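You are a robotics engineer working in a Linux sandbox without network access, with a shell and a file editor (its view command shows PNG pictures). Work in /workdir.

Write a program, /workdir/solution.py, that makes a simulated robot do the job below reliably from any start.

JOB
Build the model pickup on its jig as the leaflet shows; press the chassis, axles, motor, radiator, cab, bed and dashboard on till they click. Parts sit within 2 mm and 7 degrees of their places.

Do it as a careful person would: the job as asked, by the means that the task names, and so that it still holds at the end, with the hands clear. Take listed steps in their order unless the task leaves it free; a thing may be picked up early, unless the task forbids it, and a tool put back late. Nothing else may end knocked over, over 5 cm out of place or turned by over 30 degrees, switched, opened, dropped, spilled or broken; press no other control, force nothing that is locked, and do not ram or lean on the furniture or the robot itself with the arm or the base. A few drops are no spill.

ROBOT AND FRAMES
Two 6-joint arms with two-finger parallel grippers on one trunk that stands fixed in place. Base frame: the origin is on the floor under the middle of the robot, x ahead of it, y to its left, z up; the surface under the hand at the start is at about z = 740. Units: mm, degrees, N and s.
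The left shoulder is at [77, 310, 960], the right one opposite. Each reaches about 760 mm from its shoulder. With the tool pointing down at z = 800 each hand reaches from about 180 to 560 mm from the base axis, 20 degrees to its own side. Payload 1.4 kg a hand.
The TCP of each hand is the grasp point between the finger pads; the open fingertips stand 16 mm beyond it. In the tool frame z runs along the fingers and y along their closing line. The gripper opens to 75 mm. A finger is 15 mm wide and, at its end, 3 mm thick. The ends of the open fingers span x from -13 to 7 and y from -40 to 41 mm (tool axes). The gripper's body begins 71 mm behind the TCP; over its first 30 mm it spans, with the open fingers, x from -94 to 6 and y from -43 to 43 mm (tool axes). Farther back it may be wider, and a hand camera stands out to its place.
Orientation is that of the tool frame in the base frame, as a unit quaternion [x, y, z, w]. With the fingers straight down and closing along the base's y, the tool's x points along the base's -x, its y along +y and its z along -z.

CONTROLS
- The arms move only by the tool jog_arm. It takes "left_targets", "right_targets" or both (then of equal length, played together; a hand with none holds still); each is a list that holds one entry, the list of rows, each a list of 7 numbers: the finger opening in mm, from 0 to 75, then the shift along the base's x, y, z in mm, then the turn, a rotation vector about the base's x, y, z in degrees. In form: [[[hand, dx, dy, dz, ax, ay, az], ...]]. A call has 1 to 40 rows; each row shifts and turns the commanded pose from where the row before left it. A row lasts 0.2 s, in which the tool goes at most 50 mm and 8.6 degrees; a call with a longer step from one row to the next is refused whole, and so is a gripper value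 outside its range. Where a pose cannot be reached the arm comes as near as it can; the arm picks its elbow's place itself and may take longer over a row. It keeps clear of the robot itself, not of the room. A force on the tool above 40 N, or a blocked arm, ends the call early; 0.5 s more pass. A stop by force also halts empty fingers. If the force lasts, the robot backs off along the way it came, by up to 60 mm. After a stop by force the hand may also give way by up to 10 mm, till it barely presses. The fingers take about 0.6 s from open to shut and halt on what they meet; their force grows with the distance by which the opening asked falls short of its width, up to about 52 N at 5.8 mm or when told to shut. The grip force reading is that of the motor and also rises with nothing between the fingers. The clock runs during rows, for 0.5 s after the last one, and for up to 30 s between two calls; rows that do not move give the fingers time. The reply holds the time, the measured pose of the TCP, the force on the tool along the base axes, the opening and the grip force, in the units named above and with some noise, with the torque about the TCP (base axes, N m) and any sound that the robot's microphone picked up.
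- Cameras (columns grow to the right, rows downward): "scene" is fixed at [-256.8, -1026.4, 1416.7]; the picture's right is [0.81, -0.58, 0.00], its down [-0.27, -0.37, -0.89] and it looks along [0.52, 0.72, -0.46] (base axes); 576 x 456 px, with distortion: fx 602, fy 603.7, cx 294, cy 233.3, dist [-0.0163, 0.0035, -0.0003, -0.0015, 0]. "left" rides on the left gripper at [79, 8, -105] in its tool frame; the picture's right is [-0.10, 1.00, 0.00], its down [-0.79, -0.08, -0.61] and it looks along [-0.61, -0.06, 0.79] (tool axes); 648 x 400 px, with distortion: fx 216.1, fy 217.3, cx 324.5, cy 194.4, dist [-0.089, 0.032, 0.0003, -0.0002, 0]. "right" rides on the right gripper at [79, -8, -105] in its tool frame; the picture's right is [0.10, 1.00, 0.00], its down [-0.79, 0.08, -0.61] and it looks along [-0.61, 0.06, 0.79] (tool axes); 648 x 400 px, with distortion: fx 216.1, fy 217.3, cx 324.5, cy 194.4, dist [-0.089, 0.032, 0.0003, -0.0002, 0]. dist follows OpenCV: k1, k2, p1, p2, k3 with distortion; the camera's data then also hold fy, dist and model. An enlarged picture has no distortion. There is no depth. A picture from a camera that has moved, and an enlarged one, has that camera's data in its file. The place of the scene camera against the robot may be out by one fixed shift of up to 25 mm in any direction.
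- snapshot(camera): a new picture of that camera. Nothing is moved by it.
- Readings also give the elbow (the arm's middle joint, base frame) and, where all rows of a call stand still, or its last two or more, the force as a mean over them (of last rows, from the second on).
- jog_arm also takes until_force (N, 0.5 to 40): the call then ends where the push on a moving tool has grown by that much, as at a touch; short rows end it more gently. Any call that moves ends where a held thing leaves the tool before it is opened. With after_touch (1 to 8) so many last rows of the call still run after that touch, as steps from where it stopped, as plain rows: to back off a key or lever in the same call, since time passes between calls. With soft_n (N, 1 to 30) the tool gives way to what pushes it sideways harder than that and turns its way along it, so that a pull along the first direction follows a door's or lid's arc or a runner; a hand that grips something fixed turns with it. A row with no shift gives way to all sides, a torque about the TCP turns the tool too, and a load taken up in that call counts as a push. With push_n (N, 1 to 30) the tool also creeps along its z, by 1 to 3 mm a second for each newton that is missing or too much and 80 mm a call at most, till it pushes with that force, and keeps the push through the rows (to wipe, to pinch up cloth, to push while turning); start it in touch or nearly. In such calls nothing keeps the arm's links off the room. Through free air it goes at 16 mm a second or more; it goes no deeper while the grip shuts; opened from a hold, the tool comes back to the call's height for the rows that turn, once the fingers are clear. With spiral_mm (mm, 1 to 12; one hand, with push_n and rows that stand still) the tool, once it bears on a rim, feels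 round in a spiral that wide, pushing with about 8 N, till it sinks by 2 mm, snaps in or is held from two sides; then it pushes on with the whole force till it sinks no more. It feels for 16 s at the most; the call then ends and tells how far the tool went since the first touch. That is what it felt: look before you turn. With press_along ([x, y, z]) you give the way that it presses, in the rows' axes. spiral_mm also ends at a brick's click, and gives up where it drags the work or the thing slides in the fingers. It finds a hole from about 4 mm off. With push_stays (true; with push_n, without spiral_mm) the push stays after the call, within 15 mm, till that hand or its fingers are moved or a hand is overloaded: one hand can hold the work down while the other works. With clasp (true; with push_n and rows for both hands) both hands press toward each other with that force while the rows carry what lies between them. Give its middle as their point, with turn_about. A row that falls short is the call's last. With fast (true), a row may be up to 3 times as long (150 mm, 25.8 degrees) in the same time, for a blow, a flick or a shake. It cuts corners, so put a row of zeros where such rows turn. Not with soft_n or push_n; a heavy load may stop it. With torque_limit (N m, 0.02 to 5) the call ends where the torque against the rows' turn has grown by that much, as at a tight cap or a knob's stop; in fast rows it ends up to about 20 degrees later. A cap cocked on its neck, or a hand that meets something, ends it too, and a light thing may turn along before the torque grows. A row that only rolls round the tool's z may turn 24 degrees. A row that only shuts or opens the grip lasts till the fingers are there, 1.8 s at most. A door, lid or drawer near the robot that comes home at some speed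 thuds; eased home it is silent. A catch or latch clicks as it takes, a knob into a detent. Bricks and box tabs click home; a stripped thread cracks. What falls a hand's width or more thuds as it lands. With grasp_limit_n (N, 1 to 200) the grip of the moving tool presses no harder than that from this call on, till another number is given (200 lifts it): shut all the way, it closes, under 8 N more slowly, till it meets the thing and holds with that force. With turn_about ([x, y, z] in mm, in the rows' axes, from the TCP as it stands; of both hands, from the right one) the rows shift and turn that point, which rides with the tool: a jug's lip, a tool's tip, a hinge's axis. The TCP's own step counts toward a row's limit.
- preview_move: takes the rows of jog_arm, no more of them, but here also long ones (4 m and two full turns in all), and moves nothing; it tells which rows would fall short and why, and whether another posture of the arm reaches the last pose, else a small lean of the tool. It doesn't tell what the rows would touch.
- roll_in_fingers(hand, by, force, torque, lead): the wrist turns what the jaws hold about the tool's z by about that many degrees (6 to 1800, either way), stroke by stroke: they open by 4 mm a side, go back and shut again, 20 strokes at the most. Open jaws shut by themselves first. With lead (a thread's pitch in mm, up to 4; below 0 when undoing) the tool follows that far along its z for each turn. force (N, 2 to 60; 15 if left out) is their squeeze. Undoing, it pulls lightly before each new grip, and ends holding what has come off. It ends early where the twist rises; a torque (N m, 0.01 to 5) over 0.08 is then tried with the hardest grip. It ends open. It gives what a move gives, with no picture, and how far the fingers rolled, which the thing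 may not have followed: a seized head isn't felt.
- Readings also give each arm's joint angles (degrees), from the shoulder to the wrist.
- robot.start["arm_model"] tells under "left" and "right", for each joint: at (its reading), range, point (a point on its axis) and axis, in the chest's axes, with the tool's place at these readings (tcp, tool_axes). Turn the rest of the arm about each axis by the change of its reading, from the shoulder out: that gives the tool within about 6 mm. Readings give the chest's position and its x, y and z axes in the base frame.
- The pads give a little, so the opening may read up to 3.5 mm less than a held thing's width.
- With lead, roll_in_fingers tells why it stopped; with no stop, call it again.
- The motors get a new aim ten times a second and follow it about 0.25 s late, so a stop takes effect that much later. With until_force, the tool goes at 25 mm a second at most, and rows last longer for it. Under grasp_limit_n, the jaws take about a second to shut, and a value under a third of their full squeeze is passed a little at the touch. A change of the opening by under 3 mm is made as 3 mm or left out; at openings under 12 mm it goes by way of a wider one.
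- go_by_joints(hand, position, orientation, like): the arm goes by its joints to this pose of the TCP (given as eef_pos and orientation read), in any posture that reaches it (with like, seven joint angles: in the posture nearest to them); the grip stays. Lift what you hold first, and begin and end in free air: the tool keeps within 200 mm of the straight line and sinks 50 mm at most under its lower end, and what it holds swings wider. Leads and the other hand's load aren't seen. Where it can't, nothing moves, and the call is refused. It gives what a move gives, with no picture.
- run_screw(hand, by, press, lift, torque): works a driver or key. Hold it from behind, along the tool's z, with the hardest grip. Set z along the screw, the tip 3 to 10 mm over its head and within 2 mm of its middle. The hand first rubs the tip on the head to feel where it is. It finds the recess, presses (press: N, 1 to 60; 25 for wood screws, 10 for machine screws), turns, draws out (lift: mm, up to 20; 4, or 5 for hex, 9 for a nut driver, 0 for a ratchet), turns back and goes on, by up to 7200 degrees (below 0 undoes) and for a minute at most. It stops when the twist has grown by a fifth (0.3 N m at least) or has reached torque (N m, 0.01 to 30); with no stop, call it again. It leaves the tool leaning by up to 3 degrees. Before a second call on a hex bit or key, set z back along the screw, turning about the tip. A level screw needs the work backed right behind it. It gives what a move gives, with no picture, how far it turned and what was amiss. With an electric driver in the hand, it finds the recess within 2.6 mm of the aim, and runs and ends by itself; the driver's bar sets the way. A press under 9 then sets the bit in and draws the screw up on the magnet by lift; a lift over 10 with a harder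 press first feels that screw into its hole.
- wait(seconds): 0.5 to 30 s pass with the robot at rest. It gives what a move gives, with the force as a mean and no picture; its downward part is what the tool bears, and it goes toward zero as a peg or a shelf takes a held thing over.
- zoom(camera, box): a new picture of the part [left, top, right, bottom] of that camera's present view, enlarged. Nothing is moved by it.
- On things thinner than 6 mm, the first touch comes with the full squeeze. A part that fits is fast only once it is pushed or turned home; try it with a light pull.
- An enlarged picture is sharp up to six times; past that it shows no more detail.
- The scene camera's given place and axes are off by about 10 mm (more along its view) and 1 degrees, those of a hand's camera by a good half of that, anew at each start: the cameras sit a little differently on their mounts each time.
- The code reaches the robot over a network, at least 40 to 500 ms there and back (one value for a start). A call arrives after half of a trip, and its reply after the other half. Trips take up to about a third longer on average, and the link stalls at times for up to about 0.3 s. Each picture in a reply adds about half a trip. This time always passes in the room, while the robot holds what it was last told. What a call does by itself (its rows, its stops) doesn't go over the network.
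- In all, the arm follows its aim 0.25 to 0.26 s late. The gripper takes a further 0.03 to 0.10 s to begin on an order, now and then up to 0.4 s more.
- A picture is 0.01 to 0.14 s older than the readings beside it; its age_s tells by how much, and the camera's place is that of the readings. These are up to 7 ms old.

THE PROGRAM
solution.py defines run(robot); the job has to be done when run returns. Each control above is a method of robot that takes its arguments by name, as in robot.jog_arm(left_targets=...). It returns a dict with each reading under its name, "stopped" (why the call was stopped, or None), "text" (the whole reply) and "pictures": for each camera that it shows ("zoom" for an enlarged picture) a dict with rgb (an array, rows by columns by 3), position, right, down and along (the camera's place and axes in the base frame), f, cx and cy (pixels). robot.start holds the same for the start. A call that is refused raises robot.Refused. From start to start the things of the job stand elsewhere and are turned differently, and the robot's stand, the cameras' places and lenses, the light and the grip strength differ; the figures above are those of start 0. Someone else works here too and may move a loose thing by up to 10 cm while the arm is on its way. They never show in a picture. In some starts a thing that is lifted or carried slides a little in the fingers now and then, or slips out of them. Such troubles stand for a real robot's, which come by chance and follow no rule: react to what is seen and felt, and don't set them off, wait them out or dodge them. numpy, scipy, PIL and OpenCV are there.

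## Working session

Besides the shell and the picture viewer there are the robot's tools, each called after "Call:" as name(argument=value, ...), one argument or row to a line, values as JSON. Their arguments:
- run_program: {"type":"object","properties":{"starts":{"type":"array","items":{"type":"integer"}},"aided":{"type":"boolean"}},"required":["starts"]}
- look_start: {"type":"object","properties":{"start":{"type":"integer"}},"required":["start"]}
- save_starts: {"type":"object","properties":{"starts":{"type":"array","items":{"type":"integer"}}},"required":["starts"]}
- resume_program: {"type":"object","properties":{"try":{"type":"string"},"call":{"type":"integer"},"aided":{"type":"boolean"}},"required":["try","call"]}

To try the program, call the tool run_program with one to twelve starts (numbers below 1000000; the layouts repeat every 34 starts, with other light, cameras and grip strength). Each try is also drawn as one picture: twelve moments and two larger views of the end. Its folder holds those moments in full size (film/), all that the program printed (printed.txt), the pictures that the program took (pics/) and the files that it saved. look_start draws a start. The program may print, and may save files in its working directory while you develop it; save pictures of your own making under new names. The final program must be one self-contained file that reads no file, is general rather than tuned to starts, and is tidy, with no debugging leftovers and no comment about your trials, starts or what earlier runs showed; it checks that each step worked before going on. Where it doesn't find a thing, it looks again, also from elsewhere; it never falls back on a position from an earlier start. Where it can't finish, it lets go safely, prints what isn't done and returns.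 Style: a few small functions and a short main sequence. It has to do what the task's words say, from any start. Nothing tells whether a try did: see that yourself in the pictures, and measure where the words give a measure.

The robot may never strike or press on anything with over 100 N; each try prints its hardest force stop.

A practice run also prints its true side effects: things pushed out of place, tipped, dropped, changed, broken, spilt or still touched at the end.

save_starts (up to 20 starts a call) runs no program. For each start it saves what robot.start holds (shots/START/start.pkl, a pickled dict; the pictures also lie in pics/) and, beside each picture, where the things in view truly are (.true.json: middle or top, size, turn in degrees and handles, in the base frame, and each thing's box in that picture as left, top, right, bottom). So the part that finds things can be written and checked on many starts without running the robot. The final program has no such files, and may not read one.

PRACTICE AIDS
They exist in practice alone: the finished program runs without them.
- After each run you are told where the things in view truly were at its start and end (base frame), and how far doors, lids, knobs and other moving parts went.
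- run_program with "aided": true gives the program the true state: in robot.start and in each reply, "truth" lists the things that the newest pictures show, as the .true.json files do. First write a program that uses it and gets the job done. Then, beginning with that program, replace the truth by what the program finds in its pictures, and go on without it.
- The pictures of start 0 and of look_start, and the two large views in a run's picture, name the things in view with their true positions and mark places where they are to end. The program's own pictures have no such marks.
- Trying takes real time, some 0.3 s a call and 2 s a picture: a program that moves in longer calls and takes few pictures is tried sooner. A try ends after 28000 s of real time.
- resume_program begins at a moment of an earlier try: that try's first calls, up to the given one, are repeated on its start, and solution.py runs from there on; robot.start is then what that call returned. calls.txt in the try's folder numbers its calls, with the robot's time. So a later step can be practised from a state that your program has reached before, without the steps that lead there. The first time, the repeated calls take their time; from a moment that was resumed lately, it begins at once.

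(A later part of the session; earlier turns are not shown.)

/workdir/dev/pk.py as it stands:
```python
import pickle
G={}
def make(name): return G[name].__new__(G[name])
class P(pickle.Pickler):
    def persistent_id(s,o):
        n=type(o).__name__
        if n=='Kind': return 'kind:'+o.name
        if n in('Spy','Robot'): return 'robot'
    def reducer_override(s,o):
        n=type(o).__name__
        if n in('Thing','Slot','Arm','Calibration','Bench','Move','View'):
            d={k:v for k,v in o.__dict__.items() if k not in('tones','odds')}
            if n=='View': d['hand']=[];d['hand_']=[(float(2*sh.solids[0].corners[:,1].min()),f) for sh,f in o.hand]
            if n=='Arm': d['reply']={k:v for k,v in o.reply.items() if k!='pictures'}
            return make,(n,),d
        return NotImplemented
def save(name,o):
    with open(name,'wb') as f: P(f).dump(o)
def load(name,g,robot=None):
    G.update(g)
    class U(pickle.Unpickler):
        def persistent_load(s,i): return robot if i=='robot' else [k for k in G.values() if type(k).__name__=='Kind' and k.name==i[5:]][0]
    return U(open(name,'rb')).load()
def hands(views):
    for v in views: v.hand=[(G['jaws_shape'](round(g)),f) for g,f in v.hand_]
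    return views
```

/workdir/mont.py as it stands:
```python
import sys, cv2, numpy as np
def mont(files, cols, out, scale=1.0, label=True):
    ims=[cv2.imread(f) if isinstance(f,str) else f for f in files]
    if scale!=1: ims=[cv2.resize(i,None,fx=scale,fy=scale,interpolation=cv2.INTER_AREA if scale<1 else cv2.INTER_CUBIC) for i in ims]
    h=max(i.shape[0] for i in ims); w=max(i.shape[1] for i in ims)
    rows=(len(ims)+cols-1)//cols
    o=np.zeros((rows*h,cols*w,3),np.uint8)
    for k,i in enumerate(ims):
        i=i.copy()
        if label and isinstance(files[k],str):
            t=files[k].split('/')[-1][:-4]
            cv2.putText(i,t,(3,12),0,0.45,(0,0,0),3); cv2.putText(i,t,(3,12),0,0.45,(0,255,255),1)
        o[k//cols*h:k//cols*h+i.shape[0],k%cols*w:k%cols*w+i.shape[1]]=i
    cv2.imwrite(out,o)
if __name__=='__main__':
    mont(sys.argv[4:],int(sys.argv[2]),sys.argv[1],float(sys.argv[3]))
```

```bash
cd /workdir; for s in 32 33 54 57 59 60; do echo "== $s"; grep -h "MISHAP\|NUDGE\|SKEWED\|PUSH IN\|REVIEWED\|not home\|END\|refused" runs/062_start$s/log.txt | cut -c1-130 | uniq | tr '\n' ';' | cut -c1-900; echo; done
```

```text
== 32
  not home bed;REVIEWED [];END call 1774 clock 2358 real 1544 cpu 268 MB 820;

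== 33
  not home bed;  MISHAP 1535 it is no longer where it was ['carry', 'pick', 'grasp'];  not home wheel;  PUSH IN left 0/20 (60, 60) 5s;  PUSH IN left 10/36 (60, 60) 4s;REVIEWED [];END call 2167 clock 2893 real 1915 cpu 296 MB 807;

== 54
  not home axle;  not home cab;  not home bed;  MISHAP 1390 the arm has no free way ['press_home', 'travel'];  not home bed;REVIEWED [];END call 1846 clock 2517 real 1502 cpu 230 MB 807;

== 57
  MISHAP 745 it has not stayed as it was set down ['carry'];  not home bed;  MISHAP 1521 it is not in its place ['is_home', 'height_in'];  not home wheel;  PUSH IN right 0/20 (60, 60) 1s;  PUSH IN left 23/48 (60, 60) 4s;  not home wheel;  PUSH IN right 0/40 (60, 60) 3s;  not home wheel;  PUSH IN right 0/40 (60, 60) 7s;REVIEWED [];END call 1983 clock 2662 real 1876 cpu 314 MB 637;

== 59
  not home wheel;  PUSH IN left 0/20 (60, 60) 2s;  PUSH IN right -17/62 (60, 60) 17s;  not home wheel;  PUSH IN right 0/30 (60, 60) 5s;REVIEWED [];END call 1998 clock 3430 real 2066 cpu 315 MB 809;

== 60
  SKEWED axle left w11.8 -78/41>-78/41 [  90. -135.];  MISHAP 247 it is no longer where it was ['make_room', 'carry', 'pick', 'grasp'];  not home bed;REVIEWED [];END call 1628 clock 2830 real 1594 cpu 247 MB 722;
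```

View /workdir/runs/062_start59/film.png

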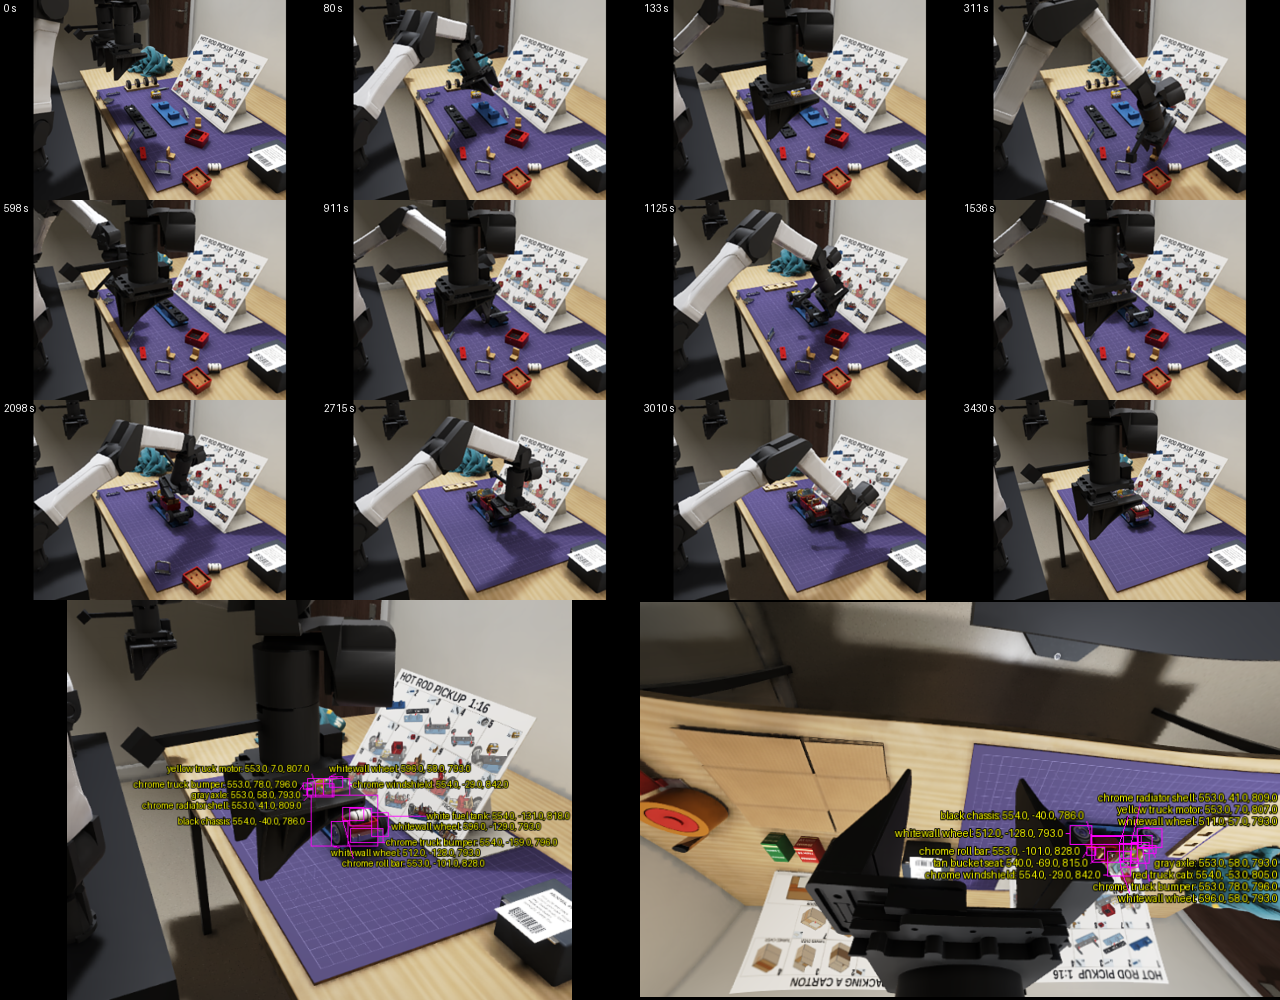

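```bash
cd /workdir; ls; ls src; cat dev/arg.json; ls runs | tail -8; ls runs/062_start59/o | tail -12; df -h /workdir | tail -1
```

```text
__pycache__
backup
build.py
close0.pkl
dev
lib.py
m.png
m2.png
mont.py
pics
runs
shots
solution.py
src
start0
01_geometry.py
02_views.py
03_shapes.py
04_parts.py
05_arm.py
06_fitting.py
07_kinds.py
08_bench.py
09_finding.py
09b_tumbled.py
10_survey.py
11_planning.py
12_handling.py
{"bad":6}
061_start26
062_start32
062_start33
062_start54
062_start57
062_start59
062_start60
sim
240_see_truck_jig.pkl
240_see_truck_jig_0.jpg
241_height_in_roll_bar.pkl
241_height_in_roll_bar_0.jpg
242_inspect_bumper.pkl
242_inspect_bumper_0.jpg
242_inspect_bumper_1.jpg
242_inspect_bumper_2.jpg
243_inspect_bumper.pkl
243_inspect_bumper_0.jpg
243_inspect_bumper_1.jpg
243_inspect_bumper_2.jpg
/dev/vda        252G   43G   39G  52% /
```

```bash
cd /workdir; cat build.py
```

```text
import glob,sys
src=''.join(open(f).read() for f in sorted(glob.glob('/workdir/src/*.py')))
extra=''.join('\n\n'+open(f).read() for f in sys.argv[1:])
open('/workdir/solution.py','w').write(src+extra)
open('/workdir/lib.py','w').write(src)
```

```bash
cd /workdir; ls runs/062_start59/o | grep -i -E "seat|wheel" | grep jpg | tail -24; ls runs/062_start59/pics | tail -5
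```

```text
210_inspect_wheel_2.jpg
211_inspect_wheel_0.jpg
211_inspect_wheel_1.jpg
211_inspect_wheel_2.jpg
213_height_in_seat_0.jpg
215_height_in_seat_0.jpg
222_grasp_wheel_0.jpg
223_see_load_wheel_0.jpg
224_push_home_wheel_0.jpg
226_height_in_wheel_0.jpg
227_inspect_wheel_0.jpg
227_inspect_wheel_1.jpg
227_inspect_wheel_2.jpg
229_height_in_wheel_0.jpg
230_inspect_wheel_0.jpg
230_inspect_wheel_1.jpg
230_inspect_wheel_2.jpg
232_height_in_wheel_0.jpg
234_height_in_seat_0.jpg
235_inspect_seat_0.jpg
235_inspect_seat_1.jpg
235_inspect_seat_2.jpg
235_inspect_seat_3.jpg
235_inspect_seat_4.jpg
982_zoom.png
983_zoom.json
983_zoom.png
987_left.json
987_left.png
```

```bash
cd /workdir; cat src/12_handling.py
```

```text
# ---------------------------------------------------------------- looking closely

def close_up(arm, view, shape, frame):
    """An enlarged picture of a shape, from where the view was just taken."""
    return arm.enlarge(view, view.pixels(apply(frame, shape.outline + 8 * unit(shape.outline - shape.middle))))


def look_closely(bench, thing, count, known=()):
    """Wide and enlarged pictures of a thing from so many new sides. They are taken by the nearer arm and
    from near by, unless too little of the thing shows from there."""
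    wide, close = [], []
    arms = sorted(bench.arms, key=lambda arm: norm(apply(arm.calibration.base, shoulder(arm.side)) - thing.middle))
    for least, arm, distance in itertools.product((0.35, 0), arms, (140, 200, 270)):
        tools = bench.vantages(arm, [thing.middle], distance + thing.kind.shape.radius) if len(wide) < count else ()
        for _ in range(count - len(wide) if len(tools) else 0):
            view = bench.go_and_look(arm, tools, thing.samples, [*known, *wide], bench.around(thing), least)
            if not view:
                break
            wide.append(view)
            close.append(close_up(arm, view, thing.kind.shape, thing.pose))
    return wide, close


def likeliest(bench, thing, guesses, views, count):
    """The fits of a thing near the guesses, best first. Those that would float or lie inside of others come to nothing."""
    found, points = [examine(thing.kind, guess, views, bench.around(thing), count) for guess in guesses], bench.points(thing)
    for one in found:
        sunk = max((np.mean(other.kind.shape.depth(apply(inv(other.pose), one.inner[::5]), 1) < 0) for other in bench.beside(thing)), default=0)
        one.quality -= (sunk > 0.1 or drop_of(one, points) > 6) + 0.04 * askew(one.kind, one.pose)
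    return sorted(found, key=lambda one: -one.evidence)


def inspect(bench, thing, count=2):
    """Makes sure how a thing lies, also if it has shifted or tumbled; tells whether it is there."""
    kind = thing.kind
    for _ in range(3):
        (wide, close), middle, reach = look_closely(bench, thing, count), thing.middle[:2].round(), 50 + round(kind.shape.radius)
        space = Space(wide + close, middle - reach, middle + reach)
        wanted = space.unexplained(bench.beside(thing)) & (norm(space.places - middle, axis=-1) < 40)
        guesses = [thing.pose] + [guess for _, guess in space.guesses(kind, wanted, 3)]
        guesses += [stepped(kind.shape, guess, np.r_[0, 0, 0, 180 * Z]) for guess in guesses if kind is not WHEEL]
        found = likeliest(bench, thing, guesses, wide + close, count)
        if wide and kind.grips and (found[0].quality < GOOD or any(move.part.kind is kind for move in bench.failed_moves[-1:])):
            wide, close = (some + more for some, more in zip((wide, close), look_closely(bench, thing, 2, wide)))
            guesses = distinct(kind, [one.pose for one in found])[:4]
            guesses += tumbled_guesses(kind, wide, thing.middle, bench.beside(thing), guesses)
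            found = likeliest(bench, thing, guesses, wide + close, 4)
        if found[0].quality < FAIR:
            return False
        shift, thing.pose, thing.quality = norm(found[0].middle - thing.middle), found[0].pose, found[0].quality
        if shift < 8:
            return True
    return False


def check_suspects(bench, kind):
    """While a part of a kind is missing, looks closely at the best suspects."""
    for suspect in [suspect for suspect in bench.suspects if suspect.kind is kind][:3]:
        if kind in bench.missing(PARTS):
            bench.suspects.remove(suspect)
            bench.add([suspect] if inspect(bench, suspect) else [])


def locate(bench, kind, near):
    """The thing of a kind, not yet built in, that lies nearest to a place. It has just been seen closely."""
    surveyed = False
    for _ in range(4):
        check_suspects(bench, kind)
        things = [thing for thing in bench.all_of(kind) if not thing.built_in]
        if things:
            thing = min(things, key=lambda thing: norm(thing.middle - near))
            if inspect(bench, thing, 2 if thing.loose else 4):
                return thing
            bench.things.remove(thing)
            look_around(bench, thing.middle)
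        elif not surveyed:
            take_stock(bench)
            surveyed = True
    raise Mishap(f"no {kind.name} is to be seen")


def in_axes(frame, *sigmas):
    """A doubt given along a frame's axes, in those of the world."""
    axes = np.kron(np.eye(2), frame[:3, :3])
    return axes @ doubt(*sigmas) @ axes.T


def fit_here(bench, arm, view, thing, spread):
    """Fits a thing to an enlargement of the view just taken; gives its pose and the share of its edges found."""
    close = close_up(arm, view, thing.kind.shape, thing.pose)
    return fit(thing.kind.shape, thing.pose, [close], spread, bench.around(thing))[::2]


def see_load(bench, arm, view, sigmas, slip):
    """Finds the load in the fingers, with doubts along the tool's axes. Its pose there is taken over if it
    has changed by more than the slip, in mm or in two degrees. A shift along the line of sight alone is not to be trusted."""
    load, shape = arm.load, arm.load.kind.shape
    load.pose = arm.tool @ arm.held
    views = [close_up(arm, view, shape, load.pose)]
    frame, _, support = fit(shape, load.pose, views, in_axes(arm.tool, *sigmas), bench.around(load))
    if support < 0.5:
        wider, _, wider_support = fit(shape, load.pose, views, in_axes(arm.tool, 4, 0.5, 4, 1, 10, 1), bench.around(load))
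        frame, support = (wider, wider_support) if wider_support > support + 0.08 else (frame, support)
    if support < POOR:
        raise Mishap("it has shifted in the fingers")
    step = step_to(load.pose @ pose(shape.middle), frame @ pose(shape.middle))
    sight = unit(load.middle - view.camera[:3, 3])
    if norm(np.cross(step[:3], sight)) < 0.8:
        step[:3] -= sight * (step[:3] @ sight)
    if max(norm(step[:3]), norm(step[3:]) / 2) > slip:
        arm.hold(load, inv(arm.tool) @ stepped(shape, load.pose, step))


def fit_truck(bench, guess, views, reach):
    """Fits the jig with all that is on it, flat on the mat; gives its pose and the share of its edges found."""
    truck = bench.truck
    group = Group([(thing.kind.shape, inv(truck[0].pose) @ thing.pose) for thing in truck])
    return fit(group, guess, views, doubt(reach, reach, 0.05, 0.02, 0.02, reach / 2), bench.around(*truck))[::2]


def see_truck(bench, arm, view, slot):
    """Makes sure that the jig still stands where it stood, or follows it if it has slid a little.
    The chassis hides too much of the bare jig for that."""
    if slot.kind is CHASSIS:
        return
    close = arm.enlarge(view, view.pixels(apply(slot.place, 60 * np.array([X, Y, -X, -Y]))))
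    frame, support = fit_truck(bench, slot.jig.pose, [close], 2)
    if support < POOR:
        bench.truck_lost = True
        raise Mishap("the jig has moved")
    trust = 0 if np.isnan(support) else 1 if norm(step_to(slot.place, frame @ slot.on_jig)[:3]) > 1 else 0.5
    bench.move_truck(moved(slot.jig.pose, trust * step_to(slot.jig.pose, frame)))


def find_truck(bench):
    """Finds the jig anew, with the parts on it."""
    jig = bench.truck[0]
    low, high = jig.middle[:2].round() - 220, jig.middle[:2].round() + 220
    views = look_over(bench, low, high, 3, ())
    space = Space(views, low, high)
    guesses = [jig.pose] + [guess @ flip for _, guess in space.guesses(JIG, space.seen, 3) for flip in TWO_WAYS]
    fits = [fit_truck(bench, guess, best_views(views, Thing(JIG, guess).samples, 4), 4) for guess in guesses]
    frame, support = max(fits, key=lambda found: np.nan_to_num(found[1]))
    if not support > FAIR:
        raise Mishap("the jig is not to be seen")
    bench.move_truck(frame)
    bench.move_truck(fit_truck(bench, jig.pose, look_closely(bench, jig, 4)[1], 1)[0])
    bench.truck_lost = False


# ---------------------------------------------------------------- handling parts

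SLIDING = 1.5, 0.2, 1.5, 0.3, 3, 0.3


def let_go(arm, opening):
    """Opens the fingers and draws them back."""
    if arm.held_up:
        arm.straight(arm.tool)
    if arm.load:
        arm.release()
    arm.grip(opening)
    arm.straight(arm.tool @ pose(-STAND_OFF * Z), stride=10)


def grasp(bench, move):
    """Shuts the fingers on a part."""
    arm, part = move.arm, move.part
    part.pose = move.source
    arm.grip(move.openings[0])
    bench.travel(arm, part.pose @ move.grip @ pose(-STAND_OFF * Z))
    frame, support = fit_here(bench, arm, arm.look(), part, doubt(1, 1, 0.3, 0.5, 0.5, 1))
    if support < POOR or norm(frame[:3, 3] - part.pose[:3, 3]) > 3:
        raise Mishap("it is no longer where it was")
    part.pose, tool = frame, frame @ move.grip
    try:
        for short, across, along in ((STAND_OFF - 7, 2, 3), (6, 2, 3), (0, 1, 1.2)):
            if not arm.creep(tool @ pose(-short * Z), -tool[:3, 2], across, along):
                raise Mishap("the fingers met something")
        arm.grip(0)
        if not -4 < arm.gap - move.width < 2 + 8 * move.skewed:
            raise Mishap("the fingers did not close on it as they should")
        arm.hold(part, moved(pose(), step_to(pose(), inv(arm.tool) @ tool) * (1, 0, 1, 0, 1, 0)) @ inv(move.grip))
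        if not move.skewed:
            see_load(bench, arm, arm.look(), (0.4, 0.8, 0.4, 0.7, 0.7, 1), 0)
    except Mishap:
        let_go(arm, move.openings[0])
        raise


def pick(bench, move):
    """Takes a part up."""
    grasp(bench, move)
    move.arm.straight(moved(move.arm.tool, LIFT * move.way))
    if move.arm.held_up:
        let_go(move.arm, move.openings[0])
        raise Mishap("it does not come free")


def set_down(bench, arm, tool, opening):
    """Leaves the load on the mat, with the tool in about a pose."""
    part = arm.load
    bench.travel(arm, moved(tool, LIFT * Z))
    try:
        see_load(bench, arm, arm.look(), SLIDING, 1.5)
    except Mishap:
        tool = moved(tool, 5 * Z)
    else:
        tool = moved(tool, -min(room_below(part.kind.shape.outline, tool @ arm.held), room_below(hand_shape(opening).outline, tool) - 1) * Z)
    arm.straight(moved(tool, 5 * Z), stride=8, rest=2)
    if not arm.creep(tool, Z, 2, 1.2) and arm.tool[2, 3] > tool[2, 3] + 8:
        arm.straight(moved(arm.tool, LIFT * Z))
        raise Mishap("something is in the way of setting it down")
    arm.straight(moved(arm.tool, -2 * Z))
    let_go(arm, opening)
    part.pose = settled(part.kind, part.pose)


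class Push:
    """A push against a slot's way, from the tool's present pose. It is to bring a point that rides with the tool to a goal."""

    def __init__(self, arm, slot, rider, goal):
        self.arm, self.slot, self.rider, self.goal = arm, slot, rider, goal
        self.lead, self.clicks, self.force, self.stopped = arm.lead, arm.clicks, 0, False
        self.end = moved(arm.tool, -self.height * slot.way)

    @property
    def off(self):
        return apply(self.arm.tool, self.rider) - self.goal

    @property
    def height(self):
        """How far there is to go; the readings tell less by what the links bend."""
        return self.off @ self.slot.way + FLEX * self.force

    def steer(self, shift):
        """Shifts the line along which it aims."""
        self.end = moved(self.end, shift - self.slot.way * (shift @ self.slot.way))

    def aim(self, height, force=0, stride=8, sway=0):
        """Aims so that the tool, held up at a height, pushes with a force. It may sway round a circle meanwhile."""
        circle = self.slot.around(np.arange(9) * 60) * np.c_[[0.5, 1, 1, 1, 1, 1, 1, 0.5, 0]] if sway else np.zeros((1, 3))
        postures = self.arm.joints(moved(self.end, (height - FLEX * force) * self.slot.way + sway * circle)) + self.lead
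        self.stopped = not self.arm.through([self.arm.pushing(q, -force * self.slot.way, self.goal) for q in postures], stride=stride)
        self.force = 0 if self.stopped else force
        self.slot.clicked |= self.slot.clicks and self.arm.clicks > self.clicks

    def seek(self, tips):
        """Rubs a part over the tips of its pegs, steering it toward them; tells whether it slid on."""
        force = self.slot.forces[0]
        self.aim(tips - 1.5, stride=2)
        self.aim(tips - 1.5, force, stride=4)
        for sway in (3, 4) if self.slot.from_above else (2.5, 3, 3.5, 4, 4.5):
            if tips - 2.7 < self.height < tips + 3:
                self.steer(-0.8 * self.off)
                self.aim(tips - 1.5, force, 6, sway)
        return self.height <= tips - 2.7

    def press(self, sway=0):
        """Pushes harder step by step, till the part clicks or has gone as far as it can."""
        for force in self.slot.forces[1:]:
            if not self.slot.clicked and not self.stopped and norm(self.arm.force) < 35 and self.height > -3 - 0.06 * self.force:
                self.aim(min(self.height, 3), force, sway=sway)

    def ease(self, back):
        """Takes the push off, aiming so far back from where the part is."""
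        self.aim(self.height + back, stride=15)

    def follow(self):
        """Shifts its line to that on which the part has come to run."""
        self.steer(apply(self.arm.tool, self.rider) - apply(self.end, self.rider))


def proud(slot, frame):
    """How far a part in a pose stands out of a slot; not a number if it is not on its pegs at all."""
    step = min(step_to(slot.place @ slot.kind.turns, frame), key=lambda step: norm(step[3:]))
    height, tilt = step[:3] @ slot.way, norm(np.cross(step[3:], slot.way) if slot.kind is WHEEL else step[3:])
    return height if height < slot.depth - 2 and norm(np.cross(step[:3], slot.way)) < 2.5 and tilt < 10 else np.nan


def seen_proud(bench, arm, view, slot, part, if_hidden):
    """The same for the part that should be in a slot, as seen in the view just taken."""
    part.pose = slot.place
    frame, support = fit_here(bench, arm, view, part, doubt(*(0.6 + 2 * abs(slot.way)), 1.5, 1.5, 1.5))
    return if_hidden if np.isnan(support) else proud(slot, frame) if support > FAIR else np.nan


def push_home(bench, push):
    """Pushes the load down its pegs; tells whether it is heard or seen to be on them."""
    arm, slot = push.arm, push.slot
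    for sway in (0, 3, 4):
        push.press(sway)
        felt = push.height
        push.ease(4 if slot.clicks else 1 if slot.from_above else -3)
        height = 0 if slot.clicked else seen_proud(bench, arm, arm.look(), slot, arm.load, 0) if felt < slot.depth - 2 else np.nan
        if slot.clicks or not height > 1:
            break
        push.follow()
    return np.isfinite(height)


def push_on(bench, arm, slot, target):
    """The same from just before its pegs."""
    push = Push(arm, slot, arm.held[:3, 3], target[:3, 3])
    if push.seek(slot.depth):
        return push_home(bench, push)
    push.ease(4 if slot.from_above else 1)
    return slot.clicked


def enter(bench, arm, slot, target):
    """Brings the load from before its slot onto the pegs, or else back again; tells whether it is on."""
    def tool_at(height):
        return moved(target, height * slot.way) @ inv(arm.held)

    arm.through([arm.exact_joints(tool_at(height)) for height in (LIFT + 3, LIFT - 5)], stride=4)
    arm.creep(tool_at(LIFT - 8), slot.way, 1, 2)
    arm.look()
    if arm.creep(tool_at(slot.depth + 2), slot.way, 0.55, 2) and push_on(bench, arm, slot, target):
        return True
    arm.straight(tool_at(LIFT), stride=8)
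    return False


def mount(bench, slot, move):
    """Puts the load into its slot."""
    arm, turned = move.arm, inv(slot.place) @ move.target
    bench.travel(arm, moved(move.target, LIFT * slot.way) @ inv(arm.held))
    for k, offset in enumerate(np.c_[[0, 0, 1, 1, 1.5, 1.5, 2, 2]] * slot.around(np.arange(8) * 140)):
        view = arm.look()
        see_load(bench, arm, view, SLIDING, 0 if k else 1.5)
        see_truck(bench, arm, view, slot)
        slid = step_to(pose(), arm.held @ move.grip)
        if norm(slid[:3]) > 5 or norm(slid[3:]) > 10:
            raise Mishap("it has slid in the fingers")
        if enter(bench, arm, slot, moved(slot.place @ turned, offset)):
            let_go(arm, move.openings[1])
            slot.part = move.part
            return
    bench.truck_lost = True
    raise Mishap("it does not go onto its pegs")


def press_home(bench, slot):
    """Presses the part in a slot with the shut fingertips."""
    arm, tool = plan_press(bench, slot)
    if abs(arm.tool[2, 3] - tool[2, 3]) < 60:
        bench.travel(arm, moved(arm.tool, 30 * Z))
    arm.opening = 0
    bench.travel(arm, moved(tool, 25 * slot.way))
    arm.look()
    arm.straight(moved(tool, 12 * slot.way), stride=8)
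    arm.creep(moved(tool, 7 * slot.way), slot.way, 1.5, 2)
    spot = apply(slot.place, slot.spot)
    push = Push(arm, slot, apply(inv(tool), spot), spot)
    push.aim(-1, stride=3)
    push.press()
    push.ease(4)
    arm.straight(moved(tool, 25 * slot.way), stride=10)


def push_in(bench, slot):
    """Takes hold of a wheel that stands proud, and pushes it along its axle."""
    move = plan_push_in(bench, slot)
    grasp(bench, move)
    push_home(bench, Push(move.arm, slot, move.arm.held[:3, 3], slot.place[:3, 3]))
    let_go(move.arm, move.openings[0])


def height_in(bench, slot):
    """How far the part in a slot stands proud. If it is out of the slot, it counts as loose again."""
    part = slot.part
    part.pose = slot.place
    arm = min(bench.arms, key=lambda arm: norm(arm.tool[:3, 3] - part.middle))
    if norm(arm.tool[:3, 3] - part.middle) < 120:
        view = arm.look()
        see_truck(bench, arm, view, slot)
        height = seen_proud(bench, arm, view, slot, part, np.nan)
        if abs(height) < 1.3:
            return height
    if not inspect(bench, part, 3) or np.isnan(proud(slot, part.pose)):
        slot.part, part.built_in = None, False
        raise Mishap("it is not in its place")
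    return proud(slot, part.pose)


# ---------------------------------------------------------------- the job

def put_back(bench, move):
    """Leaves the load of a failed move on the mat; if there is no way there, on whatever lies below it."""
    arm = move.arm
    try:
        set_down(bench, arm, plan_put_back(bench, move), move.openings[0])
    except Mishap:
        if arm.load:
            arm.load.pose = arm.tool @ arm.held
            arm.straight(moved(arm.tool, -drop_of(arm.load, bench.points(arm.load)) * Z), stride=5)
            let_go(arm, move.openings[0])


def carry(bench, move, slot=None):
    """Makes a move, into the slot if one is given. If it fails, the part is put back, or expected below where it was lost."""
    try:
        pick(bench, move)
        if slot:
            mount(bench, slot, move)
        else:
            set_down(bench, move.arm, move.target @ move.grip, move.openings[1])
            ups = (settled(move.part.kind, move.target) @ move.part.kind.turns)[:, 2, :3]
            if not inspect(bench, move.part) or (ups @ move.part.pose[2, :3]).max() < 0.9:
                raise Mishap("it has not stayed as it was set down")
    except Mishap:
        bench.failed_moves.append(move)
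        if move.arm.load:
            put_back(bench, move)
        move.part.pose = moved(move.part.pose, -drop_of(move.part, bench.points(move.part)) * Z)
        raise


def set_aside(bench, part):
    """Moves a loose part to a free spot; tells whether there was a way to."""
    move = inspect(bench, part) and plan_aside(bench, part)
    if move:
        carry(bench, move)
    return bool(move)


def nudge(bench, part):
    """Slides a part that cannot be gripped where it lies, with the shut fingertips."""
    arm, tool, stroke = plan_nudge(bench, part)
    arm.grip(0)
    bench.travel(arm, tool @ pose(-STAND_OFF * Z))
    arm.look()
    arm.straight(tool @ pose(-8 * Z), stride=8)
    if arm.creep(tool, -tool[:3, 2], 2, 1.5):
        arm.straight(moved(tool, stroke), stride=4)
        part.pose = moved(part.pose, 0.8 * stroke)
        arm.straight(moved(tool, 0.8 * stroke), stride=5)
    let_go(arm, 0)


def clear_site(bench):
    """Sets aside the parts that the truck would shut in before it is their turn."""
    for part in [thing for thing in bench.things if thing.loose]:
        earlier = bench.model[:[slot.kind for slot in bench.slots].index(part.kind)]
        room = room_from(earlier, apply(part.pose, part.kind.shape.outline)).min()
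        if room < 18 or room < 60 and cost_to_take(bench, part, earlier) > cost_to_take(bench, part, []) + 2:
            attempt(set_aside, bench, part, [])


def make_room(bench, part, slot):
    """Sets aside a loose part that stands in the way of another, or of its slot; or else gets that one into the open."""
    def distance(other):
        return min(room_from([other], thing.samples).min() for thing in (part, Thing(part.kind, slot.place)))

    near = sorted((other for other in bench.things if other.loose and other is not part and distance(other) < 130), key=distance)
    needed = next((near[:k + 1] for k in range(len(near)) if plan(bench, part, slot, near[:k + 1])), [])
    if any(set_aside(bench, other) for other in reversed(needed)):
        return
    if plan_aside(bench, part):
        raise Mishap("the fingers find no way to put it in")
    move = sum(move.skewed for move in bench.failed_moves[-2:]) < 2 and plan_skewed(bench, part)
    carry(bench, move) if move else nudge(bench, part)


def is_home(bench, slot):
    """Whether the part in a slot is home. One that should click counts as home without that only if it is seen
    to be right down after three presses."""
    height = 0 if slot.clicked else height_in(bench, slot)
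    home = slot.clicked or (height < 0.5 and slot.presses >= 3 if slot.clicks else height < min(1.3 + 0.3 * slot.presses, 2))
    slot.part.pose, slot.part.built_in, slot.seen_proud = moved(slot.place, (0 if home else height) * slot.way), home, not home
    return home


def advance(bench, slot):
    """Does the next thing that it takes to fill a slot; tells whether its part is home."""
    if bench.truck_lost:
        find_truck(bench)
    elif slot.part is None:
        part = locate(bench, slot.kind, slot.place[:3, 3])
        move = plan(bench, part, slot)
        if move:
            carry(bench, move, slot if move.last else None)
        else:
            make_room(bench, part, slot)
    elif not slot.seen_proud:
        return is_home(bench, slot)
    elif slot.presses < 4:
        slot.seen_proud, slot.presses = False, slot.presses + 1
        (press_home if slot.from_above else push_in)(bench, slot)
    else:
        slot.part, slot.seen_proud, slot.presses = None, False, 0
    return False


def attempt(step, bench, subject, mishaps):
    """Takes a step with a part or a slot; a mishap is told of and added to the list."""
    try:
        return step(bench, subject)
    except Mishap as mishap:
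        print(f"{subject.kind.name}: {mishap}")
        mishaps.append(str(mishap))


def fill(bench, slot):
    """Gets a part home in a slot, coping with what goes wrong unless it does so again and again; tells whether it is home."""
    mishaps = []
    return any(attempt(advance, bench, slot, mishaps) for _ in range(25) if max(map(mishaps.count, mishaps), default=0) < 4)


def review(bench):
    """Looks at all the parts again and mends what has come loose, till nothing has; gives the slots that are amiss."""
    for rounds_left in (3, 2, 1, 0):
        amiss = [slot for slot in bench.slots if not (slot.part and attempt(is_home, bench, slot, []))]
        if not amiss or not rounds_left or not all(fill(bench, slot) for slot in amiss):
            return amiss


def build(bench):
    """Builds the pickup; gives the slots that are not filled."""
    take_stock(bench, get_bearings(bench))
    jig = locate(bench, JIG, 0)
    jig.pose = settled(JIG, jig.pose)
    bench.slots = leaflet_steps(jig)
    clear_site(bench)
    for k, slot in enumerate(bench.slots):
        if not fill(bench, slot):
            return bench.slots[k:]
    return review(bench)


def run(robot):
    bench = Bench([Arm(robot, "right"), Arm(robot, "left")])
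    try:
        undone = ", ".join(slot.kind.name for slot in build(bench))
        print(f"Not built in: {undone}." if undone else "The pickup is built.")
        for arm in bench.arms:
            bench.park(arm)
    except (Mishap, robot.Refused) as mishap:
        print(f"The pickup is not built: {mishap}.")
```

```bash
cd /workdir; python mont.py m.png 3 0.6 runs/062_start59/o/235_inspect_seat_{0,1,2,3,4}.jpg runs/062_start59/o/243_inspect_bumper_0.jpg; python build.py; python -m py_compile solution.py; wc -l solution.py; tar czf backup/$(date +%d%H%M).tgz src dev/*.py; md5sum solution.py
```

```text
2750 solution.py
0da6e9ff0a5a5bf65efc64d4867f0cb7  solution.py
```

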